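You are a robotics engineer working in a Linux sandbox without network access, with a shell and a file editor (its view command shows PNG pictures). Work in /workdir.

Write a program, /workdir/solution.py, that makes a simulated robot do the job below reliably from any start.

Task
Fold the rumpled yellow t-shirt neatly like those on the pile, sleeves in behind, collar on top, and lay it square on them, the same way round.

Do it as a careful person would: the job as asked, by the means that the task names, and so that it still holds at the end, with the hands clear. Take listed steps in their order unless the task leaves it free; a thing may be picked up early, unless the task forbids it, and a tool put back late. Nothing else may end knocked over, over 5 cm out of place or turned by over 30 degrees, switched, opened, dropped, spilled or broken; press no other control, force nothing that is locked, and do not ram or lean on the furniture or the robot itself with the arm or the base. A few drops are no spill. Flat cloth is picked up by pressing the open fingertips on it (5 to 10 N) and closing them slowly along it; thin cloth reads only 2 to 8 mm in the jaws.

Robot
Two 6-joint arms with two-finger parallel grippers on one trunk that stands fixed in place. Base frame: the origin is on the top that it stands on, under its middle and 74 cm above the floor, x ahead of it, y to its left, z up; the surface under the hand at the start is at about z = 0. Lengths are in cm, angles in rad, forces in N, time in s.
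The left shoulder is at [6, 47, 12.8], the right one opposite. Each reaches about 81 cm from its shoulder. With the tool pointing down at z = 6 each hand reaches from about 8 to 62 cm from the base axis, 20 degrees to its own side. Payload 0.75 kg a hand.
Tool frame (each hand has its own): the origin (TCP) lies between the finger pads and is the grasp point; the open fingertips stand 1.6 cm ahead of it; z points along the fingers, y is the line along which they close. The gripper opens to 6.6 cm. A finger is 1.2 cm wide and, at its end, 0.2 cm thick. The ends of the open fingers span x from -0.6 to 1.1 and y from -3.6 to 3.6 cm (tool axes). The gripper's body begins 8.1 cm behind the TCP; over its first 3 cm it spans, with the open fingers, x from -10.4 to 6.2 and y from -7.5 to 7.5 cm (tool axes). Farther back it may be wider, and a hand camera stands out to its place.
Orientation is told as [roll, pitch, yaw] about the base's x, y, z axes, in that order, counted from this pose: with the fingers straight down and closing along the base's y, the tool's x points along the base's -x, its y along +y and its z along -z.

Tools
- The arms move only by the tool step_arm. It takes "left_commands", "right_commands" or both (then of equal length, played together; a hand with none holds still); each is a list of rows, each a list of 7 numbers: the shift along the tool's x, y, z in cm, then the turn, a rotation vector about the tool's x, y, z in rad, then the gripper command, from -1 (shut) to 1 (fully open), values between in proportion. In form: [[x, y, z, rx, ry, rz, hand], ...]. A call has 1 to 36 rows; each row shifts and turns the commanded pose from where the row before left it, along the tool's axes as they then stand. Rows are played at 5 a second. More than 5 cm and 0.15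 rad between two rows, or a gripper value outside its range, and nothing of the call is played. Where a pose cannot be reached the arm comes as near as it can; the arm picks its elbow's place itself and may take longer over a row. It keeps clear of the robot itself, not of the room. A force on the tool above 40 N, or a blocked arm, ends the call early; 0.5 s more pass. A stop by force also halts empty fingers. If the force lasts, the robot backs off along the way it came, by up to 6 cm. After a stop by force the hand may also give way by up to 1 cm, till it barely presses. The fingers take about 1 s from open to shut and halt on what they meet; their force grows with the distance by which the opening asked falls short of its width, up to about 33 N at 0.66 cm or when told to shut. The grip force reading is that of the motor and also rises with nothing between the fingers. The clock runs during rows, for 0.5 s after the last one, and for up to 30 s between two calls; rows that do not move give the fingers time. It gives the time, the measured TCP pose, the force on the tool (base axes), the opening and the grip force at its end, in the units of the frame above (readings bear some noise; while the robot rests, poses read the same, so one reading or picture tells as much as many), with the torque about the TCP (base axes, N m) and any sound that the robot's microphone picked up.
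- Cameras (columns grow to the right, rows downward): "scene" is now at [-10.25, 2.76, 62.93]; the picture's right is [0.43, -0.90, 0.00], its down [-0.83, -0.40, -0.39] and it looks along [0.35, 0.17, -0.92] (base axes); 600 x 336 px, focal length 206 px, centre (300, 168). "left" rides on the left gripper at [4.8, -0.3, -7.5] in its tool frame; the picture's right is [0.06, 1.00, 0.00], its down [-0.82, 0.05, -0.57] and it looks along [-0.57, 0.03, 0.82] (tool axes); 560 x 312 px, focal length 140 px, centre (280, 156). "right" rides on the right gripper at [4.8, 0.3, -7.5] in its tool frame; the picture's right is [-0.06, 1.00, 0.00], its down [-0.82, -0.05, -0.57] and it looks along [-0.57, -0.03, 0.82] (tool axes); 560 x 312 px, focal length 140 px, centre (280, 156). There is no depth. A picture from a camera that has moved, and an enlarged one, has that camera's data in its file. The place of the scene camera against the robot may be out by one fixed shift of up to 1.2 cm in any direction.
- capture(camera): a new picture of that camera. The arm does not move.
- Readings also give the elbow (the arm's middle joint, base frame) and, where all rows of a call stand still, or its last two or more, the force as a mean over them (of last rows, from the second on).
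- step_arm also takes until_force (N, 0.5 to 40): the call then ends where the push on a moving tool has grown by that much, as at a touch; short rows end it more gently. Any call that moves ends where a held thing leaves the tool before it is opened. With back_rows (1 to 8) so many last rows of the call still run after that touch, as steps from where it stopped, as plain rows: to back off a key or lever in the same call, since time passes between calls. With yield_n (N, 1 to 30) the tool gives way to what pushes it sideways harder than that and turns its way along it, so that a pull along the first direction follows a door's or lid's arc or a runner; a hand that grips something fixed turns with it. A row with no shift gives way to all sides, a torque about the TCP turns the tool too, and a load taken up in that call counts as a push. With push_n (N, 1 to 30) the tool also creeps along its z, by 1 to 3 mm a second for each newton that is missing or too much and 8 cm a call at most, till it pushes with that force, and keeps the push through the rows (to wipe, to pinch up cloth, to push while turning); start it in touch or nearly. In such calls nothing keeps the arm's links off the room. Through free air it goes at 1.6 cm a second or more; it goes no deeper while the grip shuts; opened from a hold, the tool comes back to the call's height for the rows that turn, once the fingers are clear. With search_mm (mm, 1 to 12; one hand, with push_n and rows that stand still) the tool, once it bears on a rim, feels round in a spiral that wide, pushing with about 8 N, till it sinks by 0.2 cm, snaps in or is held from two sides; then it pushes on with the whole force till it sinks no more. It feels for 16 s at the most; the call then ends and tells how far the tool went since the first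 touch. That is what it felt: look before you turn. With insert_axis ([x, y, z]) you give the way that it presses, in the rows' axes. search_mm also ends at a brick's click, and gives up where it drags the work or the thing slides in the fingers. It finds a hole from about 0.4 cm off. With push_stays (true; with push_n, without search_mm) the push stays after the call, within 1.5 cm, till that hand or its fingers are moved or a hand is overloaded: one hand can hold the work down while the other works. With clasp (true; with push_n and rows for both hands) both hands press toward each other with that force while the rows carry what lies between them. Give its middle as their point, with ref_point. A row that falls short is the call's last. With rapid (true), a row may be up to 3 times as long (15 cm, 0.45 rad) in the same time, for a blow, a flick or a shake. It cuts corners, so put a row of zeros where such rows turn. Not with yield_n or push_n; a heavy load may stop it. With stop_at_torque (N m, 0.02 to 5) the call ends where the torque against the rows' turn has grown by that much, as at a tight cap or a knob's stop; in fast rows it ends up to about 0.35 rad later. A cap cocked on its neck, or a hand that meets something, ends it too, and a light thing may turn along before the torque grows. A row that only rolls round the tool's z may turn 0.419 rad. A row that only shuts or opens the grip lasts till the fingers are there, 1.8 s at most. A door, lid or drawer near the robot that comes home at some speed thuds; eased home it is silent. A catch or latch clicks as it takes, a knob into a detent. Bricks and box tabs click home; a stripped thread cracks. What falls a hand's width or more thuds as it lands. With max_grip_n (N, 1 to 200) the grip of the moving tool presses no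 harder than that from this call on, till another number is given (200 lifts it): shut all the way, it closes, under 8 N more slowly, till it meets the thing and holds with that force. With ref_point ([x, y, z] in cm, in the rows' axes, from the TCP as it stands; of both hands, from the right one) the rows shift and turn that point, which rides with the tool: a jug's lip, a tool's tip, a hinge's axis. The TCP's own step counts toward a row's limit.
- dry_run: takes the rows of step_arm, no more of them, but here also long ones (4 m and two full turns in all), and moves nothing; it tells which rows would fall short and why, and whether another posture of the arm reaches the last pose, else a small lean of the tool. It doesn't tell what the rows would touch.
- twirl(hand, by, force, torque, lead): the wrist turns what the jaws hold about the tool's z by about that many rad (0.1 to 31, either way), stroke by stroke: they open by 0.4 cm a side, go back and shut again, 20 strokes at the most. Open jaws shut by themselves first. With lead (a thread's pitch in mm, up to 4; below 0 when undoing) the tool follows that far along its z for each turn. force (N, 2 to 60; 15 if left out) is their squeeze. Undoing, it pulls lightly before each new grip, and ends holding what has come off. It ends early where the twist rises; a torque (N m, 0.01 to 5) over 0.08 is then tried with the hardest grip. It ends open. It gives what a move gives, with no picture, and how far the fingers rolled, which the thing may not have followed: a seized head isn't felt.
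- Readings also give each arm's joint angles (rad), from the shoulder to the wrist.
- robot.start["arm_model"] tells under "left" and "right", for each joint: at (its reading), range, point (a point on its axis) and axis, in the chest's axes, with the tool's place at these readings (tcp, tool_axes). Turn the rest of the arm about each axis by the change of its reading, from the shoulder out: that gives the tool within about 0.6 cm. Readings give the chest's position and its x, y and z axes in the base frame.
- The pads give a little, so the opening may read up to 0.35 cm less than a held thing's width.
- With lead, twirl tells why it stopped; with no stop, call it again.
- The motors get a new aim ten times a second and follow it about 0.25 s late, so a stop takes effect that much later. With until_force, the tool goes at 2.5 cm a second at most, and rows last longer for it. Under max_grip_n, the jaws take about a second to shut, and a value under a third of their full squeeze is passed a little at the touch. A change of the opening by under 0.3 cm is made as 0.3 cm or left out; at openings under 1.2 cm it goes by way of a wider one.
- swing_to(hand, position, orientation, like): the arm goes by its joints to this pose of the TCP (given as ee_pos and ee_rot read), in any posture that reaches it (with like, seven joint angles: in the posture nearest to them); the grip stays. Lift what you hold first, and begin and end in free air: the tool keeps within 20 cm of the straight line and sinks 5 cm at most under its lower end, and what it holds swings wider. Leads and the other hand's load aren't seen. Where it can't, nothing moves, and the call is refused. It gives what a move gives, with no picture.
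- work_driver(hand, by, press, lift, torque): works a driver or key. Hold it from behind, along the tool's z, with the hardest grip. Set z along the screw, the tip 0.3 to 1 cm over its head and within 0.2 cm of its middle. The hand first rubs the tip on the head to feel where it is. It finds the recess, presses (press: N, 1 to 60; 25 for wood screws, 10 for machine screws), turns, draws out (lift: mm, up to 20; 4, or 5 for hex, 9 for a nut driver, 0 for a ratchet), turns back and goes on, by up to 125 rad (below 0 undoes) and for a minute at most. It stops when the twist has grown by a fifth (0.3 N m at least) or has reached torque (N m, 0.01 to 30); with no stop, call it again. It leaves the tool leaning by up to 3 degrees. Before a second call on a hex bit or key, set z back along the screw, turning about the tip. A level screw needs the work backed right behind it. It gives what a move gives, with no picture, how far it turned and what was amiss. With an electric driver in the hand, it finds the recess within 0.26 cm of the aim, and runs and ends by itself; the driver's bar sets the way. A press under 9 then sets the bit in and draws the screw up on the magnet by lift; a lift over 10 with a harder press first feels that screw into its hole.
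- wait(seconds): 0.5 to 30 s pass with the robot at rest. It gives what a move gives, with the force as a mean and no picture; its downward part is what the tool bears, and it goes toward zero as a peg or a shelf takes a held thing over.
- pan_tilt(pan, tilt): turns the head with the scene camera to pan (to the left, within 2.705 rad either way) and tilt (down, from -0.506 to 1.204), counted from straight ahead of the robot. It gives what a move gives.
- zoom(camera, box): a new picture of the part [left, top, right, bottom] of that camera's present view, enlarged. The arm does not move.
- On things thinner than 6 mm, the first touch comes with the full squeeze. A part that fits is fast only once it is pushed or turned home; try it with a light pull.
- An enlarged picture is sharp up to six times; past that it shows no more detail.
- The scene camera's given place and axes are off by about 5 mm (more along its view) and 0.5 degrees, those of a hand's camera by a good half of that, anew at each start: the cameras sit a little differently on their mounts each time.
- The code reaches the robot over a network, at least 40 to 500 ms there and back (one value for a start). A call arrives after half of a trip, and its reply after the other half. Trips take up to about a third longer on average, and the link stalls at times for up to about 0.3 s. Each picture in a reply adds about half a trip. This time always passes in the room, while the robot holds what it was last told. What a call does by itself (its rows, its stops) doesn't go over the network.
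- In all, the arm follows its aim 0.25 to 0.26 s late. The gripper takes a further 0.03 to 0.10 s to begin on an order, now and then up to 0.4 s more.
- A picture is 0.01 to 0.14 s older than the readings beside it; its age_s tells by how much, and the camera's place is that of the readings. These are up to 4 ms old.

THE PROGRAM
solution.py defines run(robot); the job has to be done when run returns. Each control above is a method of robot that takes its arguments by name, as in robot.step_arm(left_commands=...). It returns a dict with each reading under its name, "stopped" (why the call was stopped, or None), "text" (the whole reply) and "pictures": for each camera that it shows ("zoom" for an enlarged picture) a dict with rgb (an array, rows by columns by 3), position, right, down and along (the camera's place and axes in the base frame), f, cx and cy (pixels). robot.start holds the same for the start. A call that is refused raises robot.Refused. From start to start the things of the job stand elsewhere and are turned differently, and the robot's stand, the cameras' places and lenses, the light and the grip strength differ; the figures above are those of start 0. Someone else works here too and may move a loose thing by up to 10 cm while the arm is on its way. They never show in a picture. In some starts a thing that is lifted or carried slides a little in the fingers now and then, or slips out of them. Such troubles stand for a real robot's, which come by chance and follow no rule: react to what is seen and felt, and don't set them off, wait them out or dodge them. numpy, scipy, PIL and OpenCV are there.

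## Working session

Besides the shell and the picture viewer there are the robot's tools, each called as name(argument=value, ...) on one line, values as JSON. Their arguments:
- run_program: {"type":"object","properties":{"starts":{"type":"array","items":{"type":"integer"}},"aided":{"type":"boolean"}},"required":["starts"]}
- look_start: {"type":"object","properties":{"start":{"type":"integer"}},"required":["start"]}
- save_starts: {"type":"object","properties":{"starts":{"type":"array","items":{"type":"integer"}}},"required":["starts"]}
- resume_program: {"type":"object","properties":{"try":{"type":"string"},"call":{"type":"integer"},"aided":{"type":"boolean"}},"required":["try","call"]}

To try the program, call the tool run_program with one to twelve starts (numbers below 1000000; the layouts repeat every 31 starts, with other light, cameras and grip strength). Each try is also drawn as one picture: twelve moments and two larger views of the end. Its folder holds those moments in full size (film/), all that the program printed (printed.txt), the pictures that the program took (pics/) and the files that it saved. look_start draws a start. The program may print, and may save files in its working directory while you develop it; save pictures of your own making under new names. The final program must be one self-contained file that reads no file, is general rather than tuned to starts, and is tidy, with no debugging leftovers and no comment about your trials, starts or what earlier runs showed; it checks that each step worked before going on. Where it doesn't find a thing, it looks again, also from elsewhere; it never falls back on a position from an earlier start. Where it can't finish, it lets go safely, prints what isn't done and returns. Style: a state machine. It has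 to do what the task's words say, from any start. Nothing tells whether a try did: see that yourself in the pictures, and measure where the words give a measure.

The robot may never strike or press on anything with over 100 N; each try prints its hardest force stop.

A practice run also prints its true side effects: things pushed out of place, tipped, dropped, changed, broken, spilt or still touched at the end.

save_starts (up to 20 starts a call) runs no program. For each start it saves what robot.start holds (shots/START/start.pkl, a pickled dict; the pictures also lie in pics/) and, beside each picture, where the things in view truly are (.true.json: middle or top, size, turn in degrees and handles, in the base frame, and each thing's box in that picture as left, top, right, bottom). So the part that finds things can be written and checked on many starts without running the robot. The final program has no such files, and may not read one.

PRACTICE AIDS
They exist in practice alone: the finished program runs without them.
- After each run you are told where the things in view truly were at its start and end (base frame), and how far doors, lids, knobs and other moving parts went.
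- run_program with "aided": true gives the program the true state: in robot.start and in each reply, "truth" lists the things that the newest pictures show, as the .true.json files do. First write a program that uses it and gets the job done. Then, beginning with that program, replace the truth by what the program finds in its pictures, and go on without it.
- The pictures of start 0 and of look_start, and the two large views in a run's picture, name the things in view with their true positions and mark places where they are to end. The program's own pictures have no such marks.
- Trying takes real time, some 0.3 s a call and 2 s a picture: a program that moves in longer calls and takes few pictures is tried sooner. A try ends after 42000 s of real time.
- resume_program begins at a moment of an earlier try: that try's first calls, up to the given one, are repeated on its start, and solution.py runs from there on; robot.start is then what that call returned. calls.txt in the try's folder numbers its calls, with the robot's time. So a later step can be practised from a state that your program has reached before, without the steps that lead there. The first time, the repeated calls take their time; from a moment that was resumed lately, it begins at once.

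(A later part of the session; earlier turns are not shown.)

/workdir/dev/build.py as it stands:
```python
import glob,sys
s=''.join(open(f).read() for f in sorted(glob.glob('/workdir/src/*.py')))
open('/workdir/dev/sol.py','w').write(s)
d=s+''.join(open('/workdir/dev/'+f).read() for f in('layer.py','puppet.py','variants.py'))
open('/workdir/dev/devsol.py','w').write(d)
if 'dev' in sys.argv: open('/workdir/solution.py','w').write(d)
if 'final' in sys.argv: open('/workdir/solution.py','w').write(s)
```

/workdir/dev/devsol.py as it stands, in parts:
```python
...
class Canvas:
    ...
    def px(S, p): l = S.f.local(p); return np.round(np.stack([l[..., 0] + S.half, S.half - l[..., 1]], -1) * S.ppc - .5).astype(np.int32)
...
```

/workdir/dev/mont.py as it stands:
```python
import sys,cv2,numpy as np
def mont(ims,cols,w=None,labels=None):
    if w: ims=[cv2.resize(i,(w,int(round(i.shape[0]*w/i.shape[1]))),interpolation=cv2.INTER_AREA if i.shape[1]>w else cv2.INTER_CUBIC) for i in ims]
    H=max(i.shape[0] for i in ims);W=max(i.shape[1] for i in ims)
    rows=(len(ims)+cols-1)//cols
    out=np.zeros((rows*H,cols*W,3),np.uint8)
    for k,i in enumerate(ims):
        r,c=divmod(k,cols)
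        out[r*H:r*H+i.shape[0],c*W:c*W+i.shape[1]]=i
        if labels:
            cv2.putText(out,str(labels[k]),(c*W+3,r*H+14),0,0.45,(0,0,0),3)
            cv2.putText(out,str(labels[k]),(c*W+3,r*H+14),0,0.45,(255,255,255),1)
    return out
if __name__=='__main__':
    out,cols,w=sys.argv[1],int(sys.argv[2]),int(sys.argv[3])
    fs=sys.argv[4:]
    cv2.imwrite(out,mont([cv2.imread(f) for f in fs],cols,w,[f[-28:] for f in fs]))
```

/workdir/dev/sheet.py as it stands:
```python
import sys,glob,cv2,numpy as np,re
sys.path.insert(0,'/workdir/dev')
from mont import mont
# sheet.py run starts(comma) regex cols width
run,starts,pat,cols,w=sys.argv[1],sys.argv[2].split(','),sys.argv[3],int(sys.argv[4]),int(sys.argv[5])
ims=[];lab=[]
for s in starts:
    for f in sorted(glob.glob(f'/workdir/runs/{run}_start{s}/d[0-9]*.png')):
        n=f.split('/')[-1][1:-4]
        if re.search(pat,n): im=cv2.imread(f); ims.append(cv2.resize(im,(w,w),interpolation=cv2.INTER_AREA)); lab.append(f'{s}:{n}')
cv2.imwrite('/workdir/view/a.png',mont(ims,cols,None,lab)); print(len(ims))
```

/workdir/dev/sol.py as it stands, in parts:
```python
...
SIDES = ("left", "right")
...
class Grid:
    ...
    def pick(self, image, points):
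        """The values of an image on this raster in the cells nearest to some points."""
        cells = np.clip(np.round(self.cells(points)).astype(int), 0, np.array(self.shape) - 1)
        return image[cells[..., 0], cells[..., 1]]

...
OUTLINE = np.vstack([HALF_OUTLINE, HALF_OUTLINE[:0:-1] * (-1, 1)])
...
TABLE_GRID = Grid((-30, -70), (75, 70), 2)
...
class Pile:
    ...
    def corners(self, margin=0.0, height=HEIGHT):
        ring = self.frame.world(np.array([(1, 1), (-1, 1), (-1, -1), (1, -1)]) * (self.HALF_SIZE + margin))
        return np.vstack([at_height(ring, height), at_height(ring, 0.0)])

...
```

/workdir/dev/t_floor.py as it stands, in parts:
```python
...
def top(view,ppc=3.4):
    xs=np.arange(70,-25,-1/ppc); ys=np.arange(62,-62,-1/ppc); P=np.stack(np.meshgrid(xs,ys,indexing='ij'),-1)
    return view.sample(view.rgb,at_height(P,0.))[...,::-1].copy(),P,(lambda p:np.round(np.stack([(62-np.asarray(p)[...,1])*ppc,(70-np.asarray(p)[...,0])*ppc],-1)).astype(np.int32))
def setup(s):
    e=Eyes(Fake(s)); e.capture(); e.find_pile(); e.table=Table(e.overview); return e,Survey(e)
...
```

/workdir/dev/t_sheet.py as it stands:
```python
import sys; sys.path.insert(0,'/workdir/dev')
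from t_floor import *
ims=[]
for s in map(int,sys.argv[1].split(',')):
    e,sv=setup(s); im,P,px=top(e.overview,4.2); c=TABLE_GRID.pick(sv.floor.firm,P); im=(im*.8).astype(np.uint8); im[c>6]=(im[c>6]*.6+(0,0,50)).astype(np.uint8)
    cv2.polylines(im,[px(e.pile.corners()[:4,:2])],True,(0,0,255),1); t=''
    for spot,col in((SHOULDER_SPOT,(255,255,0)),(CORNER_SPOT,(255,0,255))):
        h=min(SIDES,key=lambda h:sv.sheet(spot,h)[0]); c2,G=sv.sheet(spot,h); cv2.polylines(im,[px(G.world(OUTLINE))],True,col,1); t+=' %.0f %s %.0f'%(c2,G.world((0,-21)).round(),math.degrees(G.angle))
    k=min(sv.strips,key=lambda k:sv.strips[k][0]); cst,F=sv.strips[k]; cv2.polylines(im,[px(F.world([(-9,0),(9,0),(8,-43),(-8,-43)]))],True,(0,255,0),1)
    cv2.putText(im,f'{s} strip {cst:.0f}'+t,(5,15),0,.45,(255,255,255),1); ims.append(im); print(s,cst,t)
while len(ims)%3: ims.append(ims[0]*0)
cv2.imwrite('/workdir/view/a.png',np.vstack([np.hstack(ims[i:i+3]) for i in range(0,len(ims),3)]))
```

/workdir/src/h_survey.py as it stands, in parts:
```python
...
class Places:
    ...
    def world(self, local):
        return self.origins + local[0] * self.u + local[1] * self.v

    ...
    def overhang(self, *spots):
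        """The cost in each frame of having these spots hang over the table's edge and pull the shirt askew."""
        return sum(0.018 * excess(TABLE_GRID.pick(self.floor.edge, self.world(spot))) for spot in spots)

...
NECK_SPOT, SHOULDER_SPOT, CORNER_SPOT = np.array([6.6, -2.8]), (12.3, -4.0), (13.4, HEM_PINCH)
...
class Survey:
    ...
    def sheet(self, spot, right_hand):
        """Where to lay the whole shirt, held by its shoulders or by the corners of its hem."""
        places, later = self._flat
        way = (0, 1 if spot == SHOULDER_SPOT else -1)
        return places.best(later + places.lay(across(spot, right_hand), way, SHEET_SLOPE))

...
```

View /workdir/view/a.png

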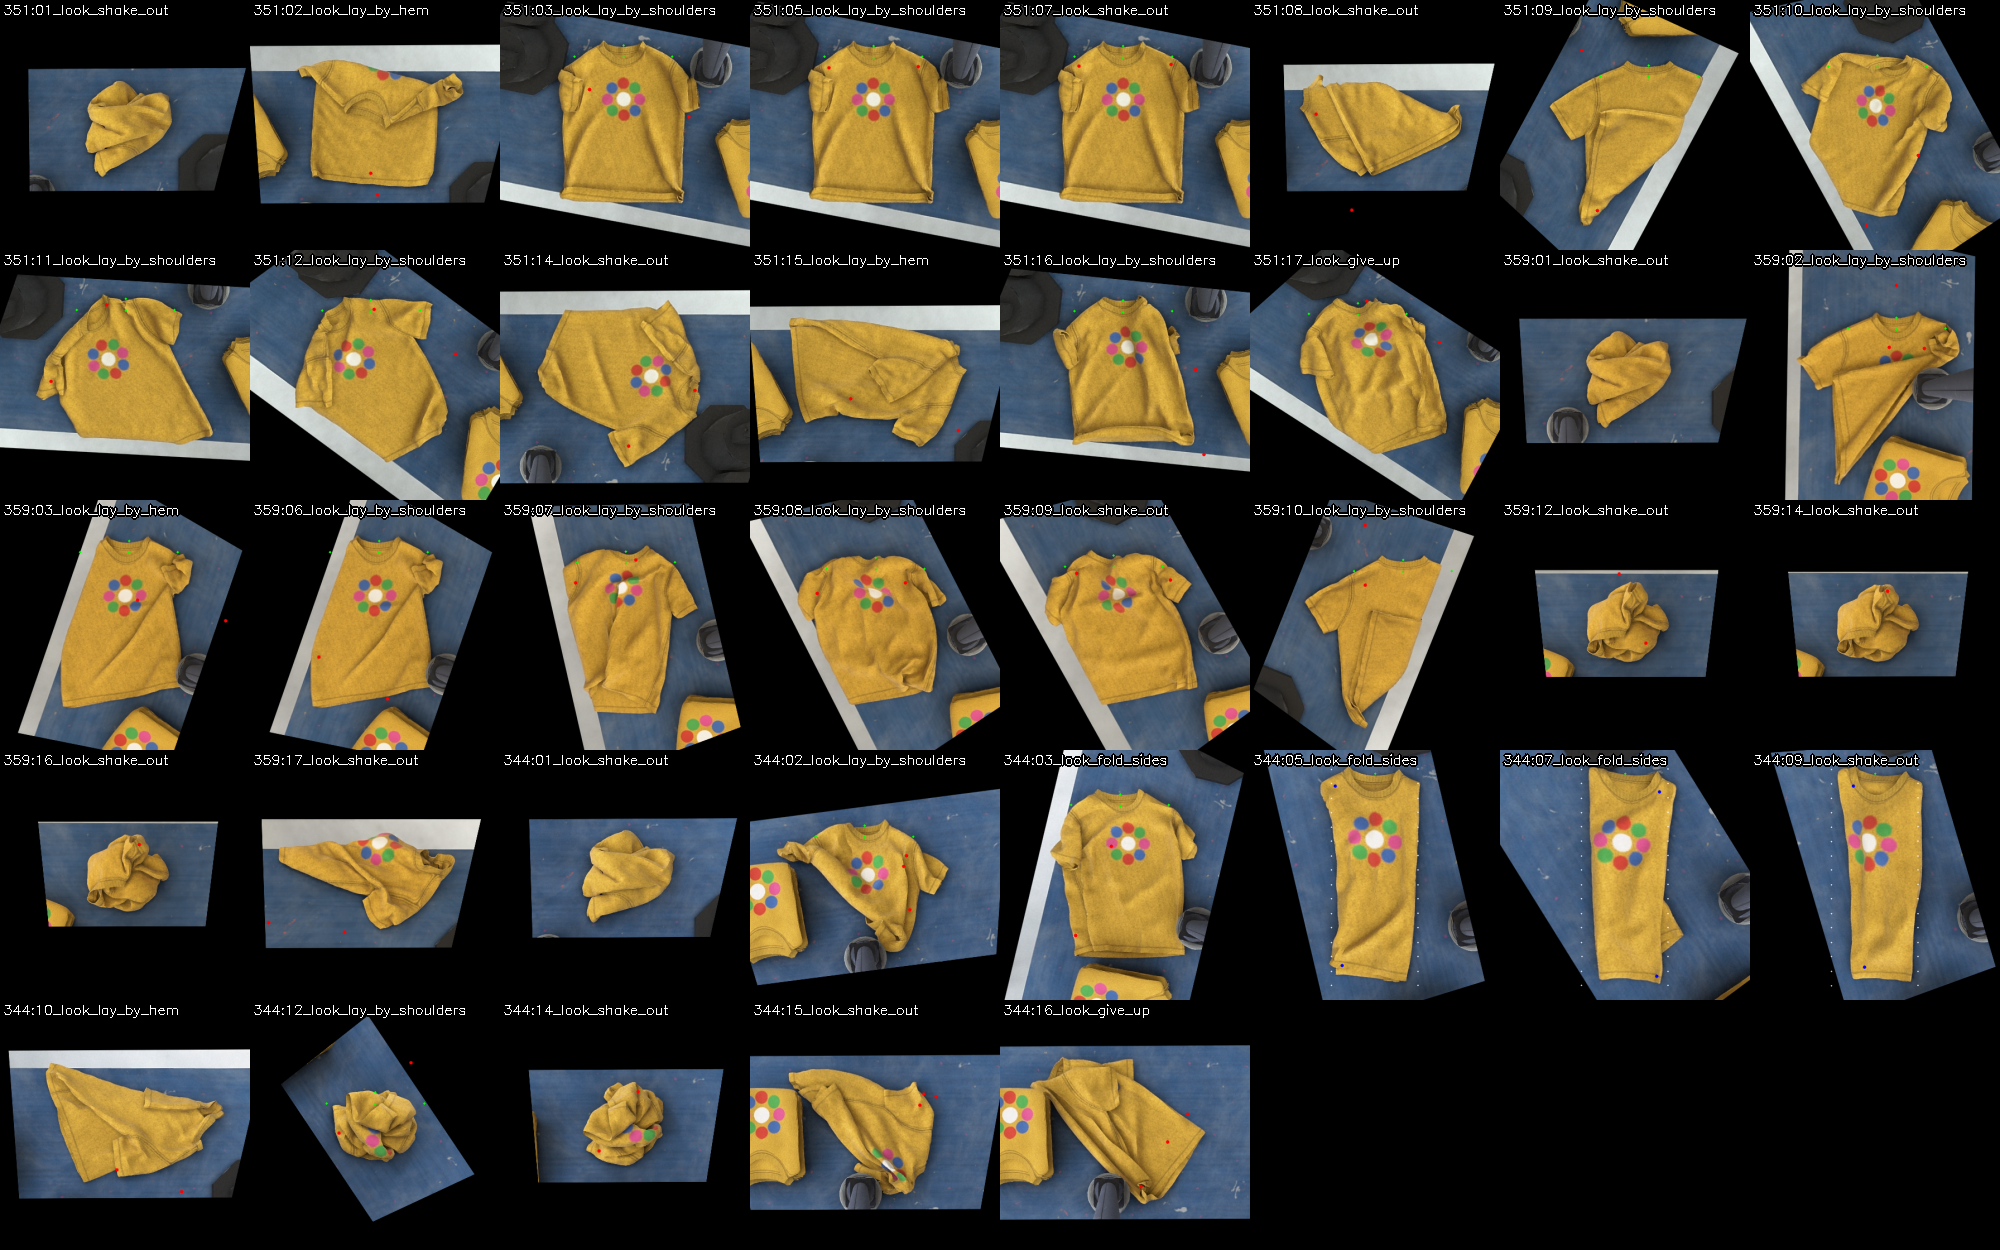

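```bash
cd /workdir; grep -n "side -\?1:\| s  [a-z]\|plan \[" runs/035_start351/log.txt | cut -c1-200 | head -70; echo; grep -n "side -\?1:\| s  [a-z]\|plan \[\|etback" runs/035_start363/log.txt | cut -c1-200 | head -80; sed -n 26,36p src/a_geometry.py
```

```text
2:   0 s  calibrate
7:  11 s  shake_out
9:   plan [120.8, 97.2] 0.6 ['right', ([25.0, -27.0], -60)] {'r': [(14, 5), (44, 72), (44, 12)]} 0.2s
15:   plan [96.6, 157.0] 0.7 [([19.0, -10.0], -15), Diagonal(held=(-24.5, -10.2), way=1)] {'r': [(44, 12), (30, 0), (30, 0)], 'l': [(-67, 30), (-90, 12), (-90, 12)]} 0.5s
20:  61 s  lay_by_hem
22:   plan [78.5, 204.9] 9.8 [([17.0, -18.0], -172)] {'l': [(-64, 10), (-63, 84), (-63, 12)], 'r': [(76, 10), (87, 24), (68, 0)]} 0.3s
28:     side 1: no len 40.1 side(r 0.12 s 0.02) hem(r 0.06 s 0.01) print 0.2 wr 15 shoulder -1.7
29:     side -1: no len 40.1 side(r 0.21 s -0.04) hem(r 0.07 s 0.00) print 0.0 wr 16 shoulder -1.2
32:  89 s  lay_by_shoulders
34:   plan [123.9, 224.8] 5.3 [([26.0, -18.0], -135)] {'l': [(-163, 50), (-110, 60), (-110, 48)], 'r': [(-35, 10), (8, 72), (8, 0)]} 0.3s
43:  99 s  recover
45:     side 1: no len 40.0 side(r 0.12 s 0.02) hem(r 0.07 s 0.01) print 0.2 wr 14 shoulder -2.0
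46:     side -1: no len 40.1 side(r 0.20 s -0.04) hem(r 0.06 s 0.00) print 0.0 wr 15 shoulder -1.3
49: 111 s  lay_by_shoulders
51:   plan [126.0, 223.4] 5.4 [([26.0, -18.0], -135)] {'l': [(-103, 10), (-71, 48), (-71, 36)], 'r': [(-35, 10), (7, 72), (7, 0)]} 0.4s
60: 121 s  recover
62:     side 1: no len 40.0 side(r 0.10 s 0.02) hem(r 0.08 s 0.00) print 0.1 wr 15 shoulder -2.0
63:     side -1: no len 40.1 side(r 0.20 s -0.04) hem(r 0.06 s 0.00) print -0.0 wr 16 shoulder -1.3
66: 134 s  shake_out
68:   plan [120.8, 97.2] 0.3 ['right', ([25.0, -27.0], -60)] {'r': [(55, 10), (55, 72), (45, 12)]} 0.2s
74:   plan [96.6, 157.0] 0.8 [([19.0, -10.0], -15), Diagonal(held=(-24.5, -10.2), way=1)] {'r': [(45, 12), (31, 0), (31, 0)], 'l': [(-58, 20), (-92, 12), (-92, 12)]} 0.5s
79: 181 s  shake_out
81:   plan [120.8, 97.2] 0.4 ['right', ([25.0, -27.0], -60)] {'r': [(-11, 5), (19, 72), (29, 12)]} 0.1s
87:   plan [96.6, 157.0] 0.5 [([19.0, -10.0], -15), Diagonal(held=(-24.5, -10.2), way=1)] {'r': [(29, 12), (31, 12), (31, 12)], 'l': [(-47, 5), (-85, 0), (-85, 0)]} 0.5s
93: 229 s  lay_by_shoulders
95:   plan [88.1, 112.1] 2.6 [([26.0, -18.0], -135)] {'l': [(-117, 10), (-121, 48), (-121, 48)], 'r': [(24, 15), (-19, 72), (-19, 0)]} 0.5s
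101:     side 1: no len 40.2 side(r 0.28 s 0.11) hem(r 0.22 s 0.07) print 2.8 wr 2 shoulder -5.4
102:     side -1: no len 40.8 side(r 0.00 s 0.00 unseen) hem(r 0.25 s -0.16) print -0.3 wr 21 shoulder -3.1
105: 270 s  lay_by_shoulders
107:   plan [104.2, 305.3] 3.2 [([26.0, -18.0], -135)] {'l': [(-93, 50), (-108, 60), (-108, 48)], 'r': [(6, 5), (-10, 72), (-10, 0)]} 0.5s
114: 305 s  lay_by_shoulders
116:   plan [90.3, 200.3] 2.6 [([26.0, -18.0], -135)] {'l': [(-131, 40), (-94, 60), (-94, 36)], 'r': [(-52, 0), (5, 72), (5, 0)]} 0.4s
123: 338 s  lay_by_shoulders
125:   plan [100.2, 305.7] 1.9 [([26.0, -18.0], -135)] {'l': [(-88, 35), (-81, 60), (-81, 36)], 'r': [(-19, 0), (-2, 72), (-2, 0)]} 0.5s
142: 357 s  recover
145: 370 s  shake_out
147:   plan [120.8, 97.2] 0.3 ['right', ([25.0, -27.0], -60)] {'r': [(63, 10), (63, 72), (43, 12)]} 0.2s
174:   plan [96.6, 157.0] 0.4 [([19.0, -10.0], -15), Diagonal(held=(-24.5, -10.2), way=1)] {'r': [(43, 12), (38, 0), (38, 0)], 'l': [(-57, 20), (-92, 12), (-92, 12)]} 0.3s
179: 444 s  lay_by_hem
181:   plan [77.5, 136.3] 7.6 [([17.0, -18.0], -172)] {'l': [(-2, 5), (37, 84), (7, 12)], 'r': [(28, 35), (127, 24), (128, 12)]} 0.3s
187:     side 1: no len 36.1 side(r 0.13 s -0.18) hem(r 0.30 s -0.06) print 0.2 wr 38 shoulder 0.9
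188:     side -1: no len 36.1 side(r 0.05 s -0.01) hem(r 0.04 s -0.07) print -0.1 wr 37 shoulder -1.4
191: 483 s  lay_by_shoulders
193:   plan [93.4, 207.7] 2.7 [([26.0, -18.0], -135)] {'l': [(-128, 20), (-88, 60), (-88, 48)], 'r': [(-40, 0), (11, 72), (11, 0)]} 0.3s

2:   0 s  calibrate
7:  10 s  shake_out
9:   plan [6.1, 7.9] 0.3 ['left', ([34.0, 17.0], 38)] {'l': [(-63, 20), (-63, 72), (-53, 12)]} 0.2s
15:   plan [5.8, 17.4] 0.9 [([43.0, 5.0], 158), Diagonal(held=(-24.5, -10.2), way=1)] {'l': [(-53, 12), (-9, 60), (-9, 12)], 'r': [(43, 35), (76, 36), (76, 12)]} 0.3s
21:  60 s  lay_by_shoulders
23:   plan [128.4, 6.8] 1.3 [([35.0, 8.0], 0)] {'r': [(77, 50), (48, 48), (48, 24)], 'l': [(-34, 10), (-63, 24), (-63, 12)]} 0.4s
28:     side 1: 0.32 len 42.5 side(r 0.07 s 0.02) hem(r 0.10 s -0.03) print -0.4 wr 0 shoulder -1.9
29:     side -1: 0.23 len 42.6 side(r 0.08 s -0.03) hem(r 0.16 s 0.01) print -0.0 wr 0 shoulder -2.8
32:  88 s  fold_sides
34:   plan [3.3, 3.9, 2.5, 78.2] 2.6 [1, ([35.0, 2.0], -38), 'left'] {'r': [(11, 35), (-21, 48), (-21, 72), (-27, 12)], 'l': [(1, 5), (-31, 24), (-31, 0), (-37, 0)]} 1.2s
48: 122 s  fold_sides
50:   plan [21.6, 4.9] 2.0 [1, ([35.0, 2.0], -38), 'left'] {'r': [(-40, 0), (-32, 36), (-32, 72), (-37, 12)], 'l': [(-40, 5), (-32, 24), (-32, 0), (-37, 0)]} 0.5s
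64: 152 s  fold_sides
66:   plan [28.0, 4.5, 22.7, 2.9] 2.0 [1, ([35.0, 2.0], -38), 'left'] {'r': [(-40, 0), (-33, 36), (-33, 72), (-37, 12)], 'l': [(-40, 5), (-33, 24), (-33, 0), (-37, 0)]} 0.8s
79: 184 s  fold_in_half
81:   plan [0.0] 1.8 [] {'l': [(50, 5), (50, 36), (50, 12)], 'r': [(50, 30), (50, 36), (50, 36)]} 0.3s
91:     side 1: no len 21.3 side(r 1.63 s -0.14) hem(r 2.23 s 0.12) print 7.9 wr 0 shoulder -2.3
92:     side -1: no len 21.1 side(r 0.42 s 0.01) hem(r 0.79 s -0.10) print -2.9 wr 0 shoulder -4.0
95: 209 s  shake_out
97:   plan [3.8, 11.1] 0.5 ['left', ([34.0, 17.0], 38)] {'l': [(-120, 20), (-90, 72), (-60, 12)]} 0.1s
103:   plan [3.6, 15.3] 0.5 [([40.0, 12.0], 158), Diagonal(held=(6.5, -4.2), way=1)] {'l': [(-60, 12), (-31, 48), (-31, 12)], 'r': [(45, 15), (74, 36), (74, 12)]} 0.3s
108: 262 s  shake_out
110:   plan [6.1, 7.9] 0.6 ['left', ([34.0, 17.0], 38)] {'l': [(30, 10), (-20, 72), (-30, 12)]} 0.2s
114:        setback: a move was stopped: stopped in row 7 (left hand): the force on the tool passed its limit at 52 N (the readings are from after the stop); the commanded pose is now the measured one
115: 269 s  recover
118: 279 s  shake_out
120:   plan [6.1, 7.9] 0.3 ['left', ([34.0, 17.0], 38)] {'l': [(-48, 10), (-48, 72), (-48, 12)]} 0.1s
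126:   plan [5.8, 17.4] 0.5 [([43.0, 5.0], 158), Diagonal(held=(-24.5, -10.2), way=1)] {'l': [(-48, 12), (-20, 60), (-20, 12)], 'r': [(46, 10), (74, 36), (74, 12)]} 0.5s
131: 324 s  shake_out
133:   plan [6.1, 7.9] 0.7 ['left', ([34.0, 17.0], 38)] {'l': [(-5, 0), (-35, 72), (-45, 12)]} 0.2s
139:   plan [5.1, 8.6] 0.6 ['left', ([34.0, 17.0], 38)] {'l': [(-126, 10), (-96, 72), (-56, 12)]} 0.1s
145:   plan [16.7, 4.9] 0.8 [([32.0, 13.0], -22), Diagonal(held=(24.5, -10.2), way=-1)] {'l': [(-56, 12), (-18, 12), (-18, 12)], 'r': [(31, 35), (69, 36), (69, 12)]} 0.5s
150: 394 s  lay_by_hem
152:   plan [35.7, 3.0] 1.7 [([33.0, 6.0], -7)] {'r': [(115, 20), (62, 84), (62, 12)], 'l': [(-55, 20), (-78, 72), (-78, 12)]} 0.5s
158: 434 s  shake_out
160:   plan [6.1, 7.9] 0.5 ['left', ([34.0, 17.0], 38)] {'l': [(-46, 30), (-46, 72), (-46, 12)]} 0.1s
166:   plan [5.1, 8.6] 0.5 ['left', ([34.0, 17.0], 38)] {'l': [(-113, 20), (-93, 72), (-53, 12)]} 0.1s
172:   plan [16.7, 4.9] 0.3 [([32.0, 13.0], -22), Diagonal(held=(24.5, -10.2), way=-1)] {'l': [(-53, 12), (-24, 12), (-24, 12)], 'r': [(47, 15), (75, 36), (75, 12)]} 0.5s
178: 504 s  lay_by_shoulders
180:   plan [3.1, 34.2] 2.1 [([31.0, 12.0], 158)] {'l': [(-82, 10), (-90, 84), (-90, 12)], 'r': [(136, 15), (69, 72), (69, 12)]} 0.3s
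187: 534 s  lay_by_hem
189:   plan [3.4, 73.6] 1.8 [([33.0, 6.0], 142)] {'l': [(-105, 20), (-68, 24), (-67, 36)], 'r': [(65, 20), (53, 72), (53, 24)]} 0.4s
194:     side 1: 0.53 len 42.6 side(r 0.21 s 0.10) hem(r 0.40 s -0.08) print 0.9 wr 4 shoulder -1.7
195:     side -1: 0.86 len 42.4 side(r 0.14 s -0.02) hem(r 0.12 s 0.03) print 1.5 wr 4 shoulder -1.5
200:FINISHED [334] 582s/7323 setbacks 1
FULL_OPENING = 6.6
FINGERTIP = np.array([0.25, 0.0, 1.6])
GRIPPER_HULL = np.array(
    [[6.2, 0, -7], [2.5, 7.5, -8.1], [2.5, -7.5, -8.1], [-2.5, 7.5, -8.1], [-2.5, -7.5, -8.1],
     [2.5, 0, -8.1], [2, 4, -4], [2, -4, -4], [-10.4, 2.5, -8.1], [-10.4, -2.5, -8.1],
     [-13, 0, -12], [4, 0, -14], [4, 4, -20], [4, -4, -20]]) - FINGERTIP
POST_FOOT, POST_TOP = np.array([1.0, 0.0, 0.0]), np.array([-16.0, 0.0, 52.0])
HEAD, HEAD_RADIUS = np.array([-14.0, 0.0, 61.0]), 9.0
POST_RADIUS, POST_GAP, POST_FOOT_RADIUS, ARM_FOOT_RADIUS = 2.5, 3.2, 5.0, 10.7
```

```bash
cd /workdir; python dev/sheet.py 035 363,345,358 'look' 9 220 2>&1 | tail -3
```

```text
46
```

View /workdir/view/a.png

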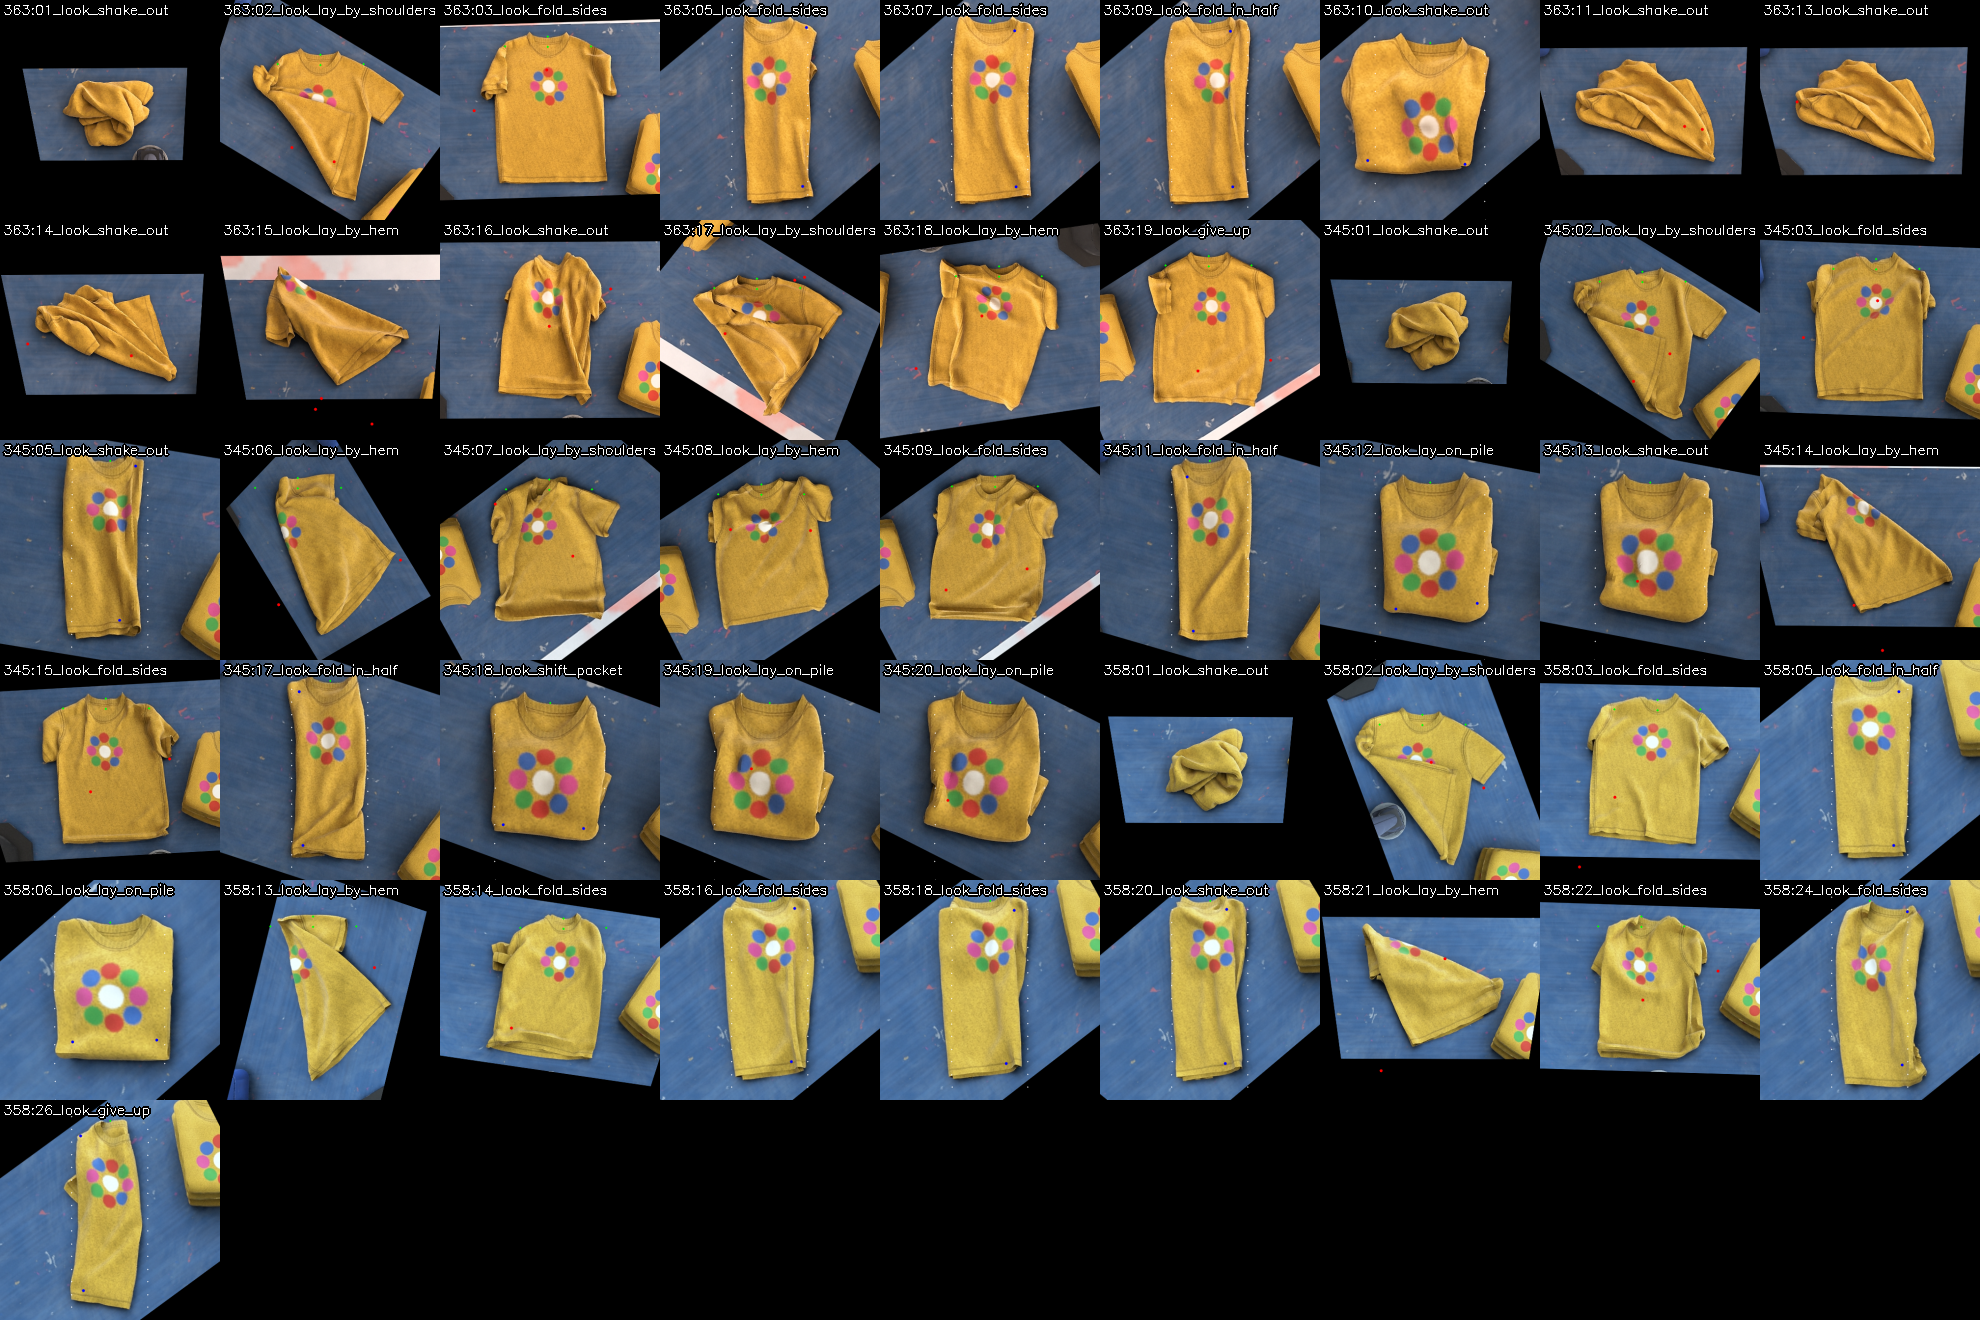

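```bash
cd /workdir; cat > dev/lays.py <<'E'
import re,sys,glob
narrow=len(sys.argv)>2
for run in sys.argv[1].split(','):
  for d in sorted(glob.glob('/workdir/runs/%s_start*'%run)):
    try: L=open(d+'/log.txt').read().split('\n')
    except: continue
    s=int(d.split('start')[-1])
    if (s%31 in(1,3,10,18,23))!=narrow: continue
    idx=[i for i,l in enumerate(L) if re.match(r' *\d+ s  [a-z_]+$',l)]+[len(L)]
    for a,b in zip(idx,idx[1:]):
        st=L[a].split()[-1]
        if not st.startswith('lay_by'): continue
        seg=L[a:b]; p=[x for x in seg if 'plan [' in x]
        pl=re.search(r'plan (\[.*?\]) (\S+) \[(\(.*?\))\]',p[0]) if p else None
        f=[re.search(r'side -?1: (\S+) len (\S+)',x).groups() for x in seg if re.search(r'side -?1: ',x)]
        ar=[re.search(r'area (\d+)',x)[1] for x in seg if 'look area' in x]
        nxt=L[b].split()[-1] if b<len(L) else ''
        print(run,s,'L%-2d'%(s%31),st[7:10],pl.groups() if pl else '',ar,' '.join('/'.join(x) for x in f),'->',nxt)
E
python dev/lays.py 031,032,033,034,035 n; python dev/t_sheet.py 313,1,10,328,23
```

```text
034 313 L3  hem ('[24.1, 150.1]', '2.4', '([30.0, -11.0], -128)') ['921'] no/40.3 no/40.3 -> lay_by_shoulders
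034 313 L3  sho ('[25.5, 110.6]', '1.6', '([28.0, -15.0], -128)') ['1058']  -> lay_by_shoulders
034 313 L3  sho ('[29.4, 194.7]', '1.8', '([28.0, -15.0], -128)') ['1075']  -> shake_out
034 313 L3  sho ('[30.4, 66.1]', '3.6', '([28.0, -15.0], -128)') ['1071']  -> lay_by_shoulders
034 313 L3  sho ('[32.7, 119.7]', '1.9', '([28.0, -15.0], -128)') ['1025']  -> lay_by_shoulders
034 313 L3  sho ('[34.1, 154.6]', '3.1', '([28.0, -15.0], -128)') ['977']  -> 
034 328 L18 sho ('[117.8, 80.4]', '5.5', '([20.0, -7.0], -75)') ['974'] no/44.3 no/42.3 -> lay_by_shoulders
034 328 L18 sho ('[80.8, 96.9]', '11.8', '([20.0, -7.0], -75)') ['1159'] 1.06/41.7 no/42.1 -> fold_sides
034 333 L23 sho ('[466.8, 149.6]', '5.0', '([17.0, -22.0], -7)') ['988']  -> shake_out
035 344 L3  sho ('[64.7, 63.9]', '3.7', '([22.0, -9.0], -75)') ['1231'] no/42.1 0.51/42.1 -> fold_sides
035 344 L3  hem ('[38.8, 97.8]', '5.3', '([26.0, -8.0], -135)') []  -> recover
035 344 L3  sho ('[43.5, 63.9]', '7.9', '([26.0, -17.0], -128)') []  -> recover
035 351 L10 hem ('[78.5, 204.9]', '9.8', '([17.0, -18.0], -172)') ['1228'] no/40.1 no/40.1 -> lay_by_shoulders
035 351 L10 sho ('[123.9, 224.8]', '5.3', '([26.0, -18.0], -135)') []  -> recover
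035 351 L10 sho ('[126.0, 223.4]', '5.4', '([26.0, -18.0], -135)') []  -> recover
035 351 L10 sho ('[88.1, 112.1]', '2.6', '([26.0, -18.0], -135)') ['1089'] no/40.2 no/40.8 -> lay_by_shoulders
035 351 L10 sho ('[104.2, 305.3]', '3.2', '([26.0, -18.0], -135)') ['1148']  -> lay_by_shoulders
035 351 L10 sho ('[90.3, 200.3]', '2.6', '([26.0, -18.0], -135)') ['1151']  -> lay_by_shoulders
035 351 L10 sho ('[100.2, 305.7]', '1.9', '([26.0, -18.0], -135)') []  -> recover
035 351 L10 hem ('[77.5, 136.3]', '7.6', '([17.0, -18.0], -172)') ['1024'] no/36.1 no/36.1 -> lay_by_shoulders
035 351 L10 sho ('[93.4, 207.7]', '2.7', '([26.0, -18.0], -135)') ['1064']  -> 
035 359 L18 sho ('[105.7, 75.3]', '2.7', '([20.0, -7.0], -75)') ['1085'] no/40.8 no/40.6 -> lay_by_hem
035 359 L18 hem ('[50.5, 118.9]', '11.8', '([22.0, -9.0], -120)') []  -> recover
035 359 L18 sho ('[62.3, 91.3]', '5.7', '([22.0, -11.0], -112)') ['1024']  -> lay_by_shoulders
035 359 L18 sho ('[53.7, 116.8]', '2.9', '([22.0, -11.0], -112)') ['1069']  -> lay_by_shoulders
035 359 L18 sho ('[64.5, 148.9]', '3.1', '([22.0, -11.0], -112)') ['1098']  -> shake_out
035 359 L18 sho ('[52.4, 74.8]', '3.2', '([22.0, -11.0], -112)') []  -> recover
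313 5.00330062264276  32 [ 26. -15.] -120 37 [26. -8.] -135
1 11.50154281986251  57 [ 22. -15.] -120 61 [ 22. -13.] -128
10 42.65086942226027  84 [ 26. -18.] -135 80 [ 17. -18.] -172
328 12.908016102514303  48 [ 24. -11.] -112 41 [22. -9.] -120
23 79.10334474902758  158 [ 17. -22.] -7 131 [ 15. -20.] -180
```

View /workdir/view/a.png

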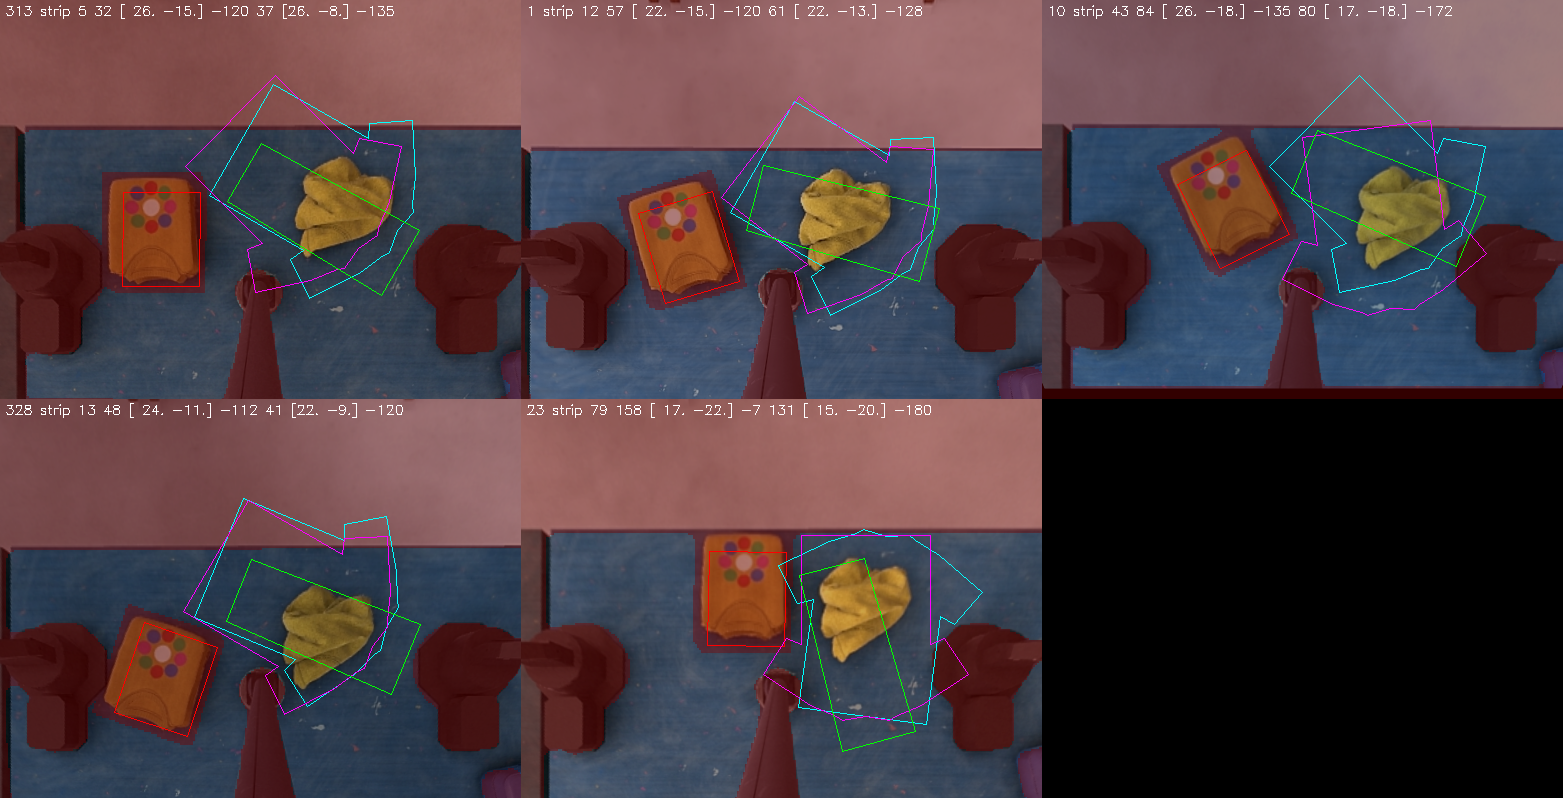

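```bash
cd /workdir; cat dev/t_floor.py | head -30; cat > dev/t_sheet2.py <<'E'
import sys; sys.path.insert(0,'/workdir/dev')
from t_floor import *
ims=[]
for s in map(int,sys.argv[1].split(',')):
    e,sv=setup(s); im,P,px=top(e.overview,3.2); c=TABLE_GRID.pick(sv.floor.firm,P); im=(im*.8).astype(np.uint8); im[c>6]=(im[c>6]*.6+(0,0,50)).astype(np.uint8)
    cv2.polylines(im,[px(e.pile.corners()[:4,:2])],True,(0,0,255),1)
    for name,spot in(('sho',SHOULDER_SPOT),('hem',CORNER_SPOT)):
        i2=im.copy(); t=''
        for h,col in zip(SIDES,((255,255,0),(255,0,255))):
            c2,G=sv.sheet(spot,h); cv2.polylines(i2,[px(G.world(OUTLINE))],True,col,1); t+=' %s %.0f %s %.0f'%(h[0],c2,G.world((0,-21)).round(),math.degrees(G.angle))
        cv2.putText(i2,f'{s} {name}'+t,(3,15),0,.42,(255,255,255),1); ims.append(i2); print(s,name,t)
while len(ims)%4: ims.append(ims[0]*0)
cv2.imwrite('/workdir/view/a.png',np.vstack([np.hstack(ims[i:i+4]) for i in range(0,len(ims),4)]))
E
python dev/t_sheet2.py 313,1,10,328,23; sed -i 's/0.018 \* excess(TABLE_GRID.pick(self.floor.edge/0.1 * excess(TABLE_GRID.pick(self.floor.edge/' src/h_survey.py; python dev/build.py; python dev/t_sheet2.py 313,1,10,328,23
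```

```text
import sys,time; sys.path.insert(0,'/workdir/dev')
from fake import *
def top(view,ppc=3.4):
    xs=np.arange(70,-25,-1/ppc); ys=np.arange(62,-62,-1/ppc); P=np.stack(np.meshgrid(xs,ys,indexing='ij'),-1)
    return view.sample(view.rgb,at_height(P,0.))[...,::-1].copy(),P,(lambda p:np.round(np.stack([(62-np.asarray(p)[...,1])*ppc,(70-np.asarray(p)[...,0])*ppc],-1)).astype(np.int32))
def setup(s):
    e=Eyes(Fake(s)); e.capture(); e.find_pile(); e.table=Table(e.overview); return e,Survey(e)
if __name__=='__main__':
    ims=[]
    for s in map(int,sys.argv[1].split(',')):
        t0=time.time(); e,sv=setup(s); im,P,px=top(e.overview); c=sampled(sv.floor.firm,P); im=(im*.8).astype(np.uint8); im[c>6]=(im[c>6]*.6+(0,0,50)).astype(np.uint8)
        cv2.polylines(im,[px(e.pile.corners()[:4,:2])],True,(0,0,255),1); cv2.line(im,tuple(px(e.pile.frame.origin)),tuple(px(e.pile.frame.world((0,11)))),(0,0,255),2)
        first='left' if e.pile.frame.origin[1]<0 else 'right'
        w=min((1,-1),key=lambda w:sv.diagonal(first,w)[0]); c3,D=sv.diagonal(first,w); L=DIAGONAL.local(resampled(OUTLINE,.5)); L=np.stack([w*L[:,0],np.minimum(L[:,1],0)],-1); cv2.polylines(im,[px(D.world(L))],True,(255,0,255),1)
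        h=min(SIDES,key=lambda h:pair_cost({k:D.world(DIAGONAL.local(v)*(w,1)) for k,v in across(SHOULDER_SPOT,h).items()})+sv.sheet(SHOULDER_SPOT,h)[0])
        c2,G=sv.sheet(SHOULDER_SPOT,h); cv2.polylines(im,[px(G.world(OUTLINE))],True,(255,255,0),1)
        k=min(sv.strips,key=lambda k:sv.strips[k][0]+pair_cost({a:G.world(b) for a,b in fold_spots(*k).items()})); cst,F=sv.strips[k]; O=resampled(OUTLINE,.5); O[:,0]=k[0]*np.minimum(k[0]*O[:,0],9.45); cv2.polylines(im,[px(F.world(O))],True,(0,255,0),1)
        c4,T=sv.trail(first); cv2.line(im,tuple(px(T.origin)),tuple(px(T.world((0,-48)))),(255,255,255),1)
        for q in SHOULDER.values(): cv2.circle(im,tuple(px(q)),4,(255,255,255),-1)
        cv2.putText(im,f'{s} strip {k[0]}{k[1][0]} {cst:.0f} sheet +{c2-cst:.0f} diag{w} +{c3-c2:.0f} trail +{c4-c3:.0f} {time.time()-t0:.1f}s',(5,15),0,.45,(255,255,255),1); ims.append(im)
    while len(ims)%3: ims.append(ims[0]*0)
    cv2.imwrite('/workdir/view/a.png',np.vstack([np.hstack(ims[i:i+3]) for i in range(0,len(ims),3)]))
313 sho  l 32 [ 26. -15.] -120 r 62 [22. -7.] -75
313 hem  l 37 [26. -8.] -135 r 98 [ 19. -16.] -38
1 sho  l 57 [ 22. -15.] -120 r 86 [20. -9.] -82
1 hem  l 61 [ 22. -13.] -128 r 137 [22. -9.] 82
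10 sho  l 84 [ 26. -18.] -135 r 112 [ 19. -18.] -38
10 hem  l 80 [ 17. -18.] -172 r 138 [ 19. -16.] -30
328 sho  l 48 [ 24. -11.] -112 r 85 [20. -9.] -82
328 hem  l 41 [22. -9.] -120 r 112 [26.  1.] -112
23 sho  l 178 [ 15. -22.] 172 r 158 [ 17. -22.] -7
23 hem  l 131 [ 15. -20.] -180 r 202 [ 19. -20.] -30
313 sho  l 40 [ 22. -11.] -98 r 63 [22. -7.] -75
313 hem  l 38 [ 17. -18.] -172 r 99 [ 19. -16.] -38
1 sho  l 77 [ 20. -11.] -90 r 87 [20. -9.] -82
1 hem  l 71 [ 13. -20.] -172 r 144 [22. -9.] 82
10 sho  l 115 [ 24. -18.] -135 r 112 [ 19. -18.] -38
10 hem  l 80 [ 17. -18.] -172 r 138 [ 19. -16.] -30
328 sho  l 70 [ 20. -13.] -112 r 86 [20. -9.] -82
328 hem  l 62 [20. -9.] -120 r 129 [20. -9.] 82
23 sho  l 178 [ 15. -22.] 172 r 158 [ 17. -22.] -7
23 hem  l 131 [ 15. -20.] -180 r 203 [ 19. -20.] -30
```

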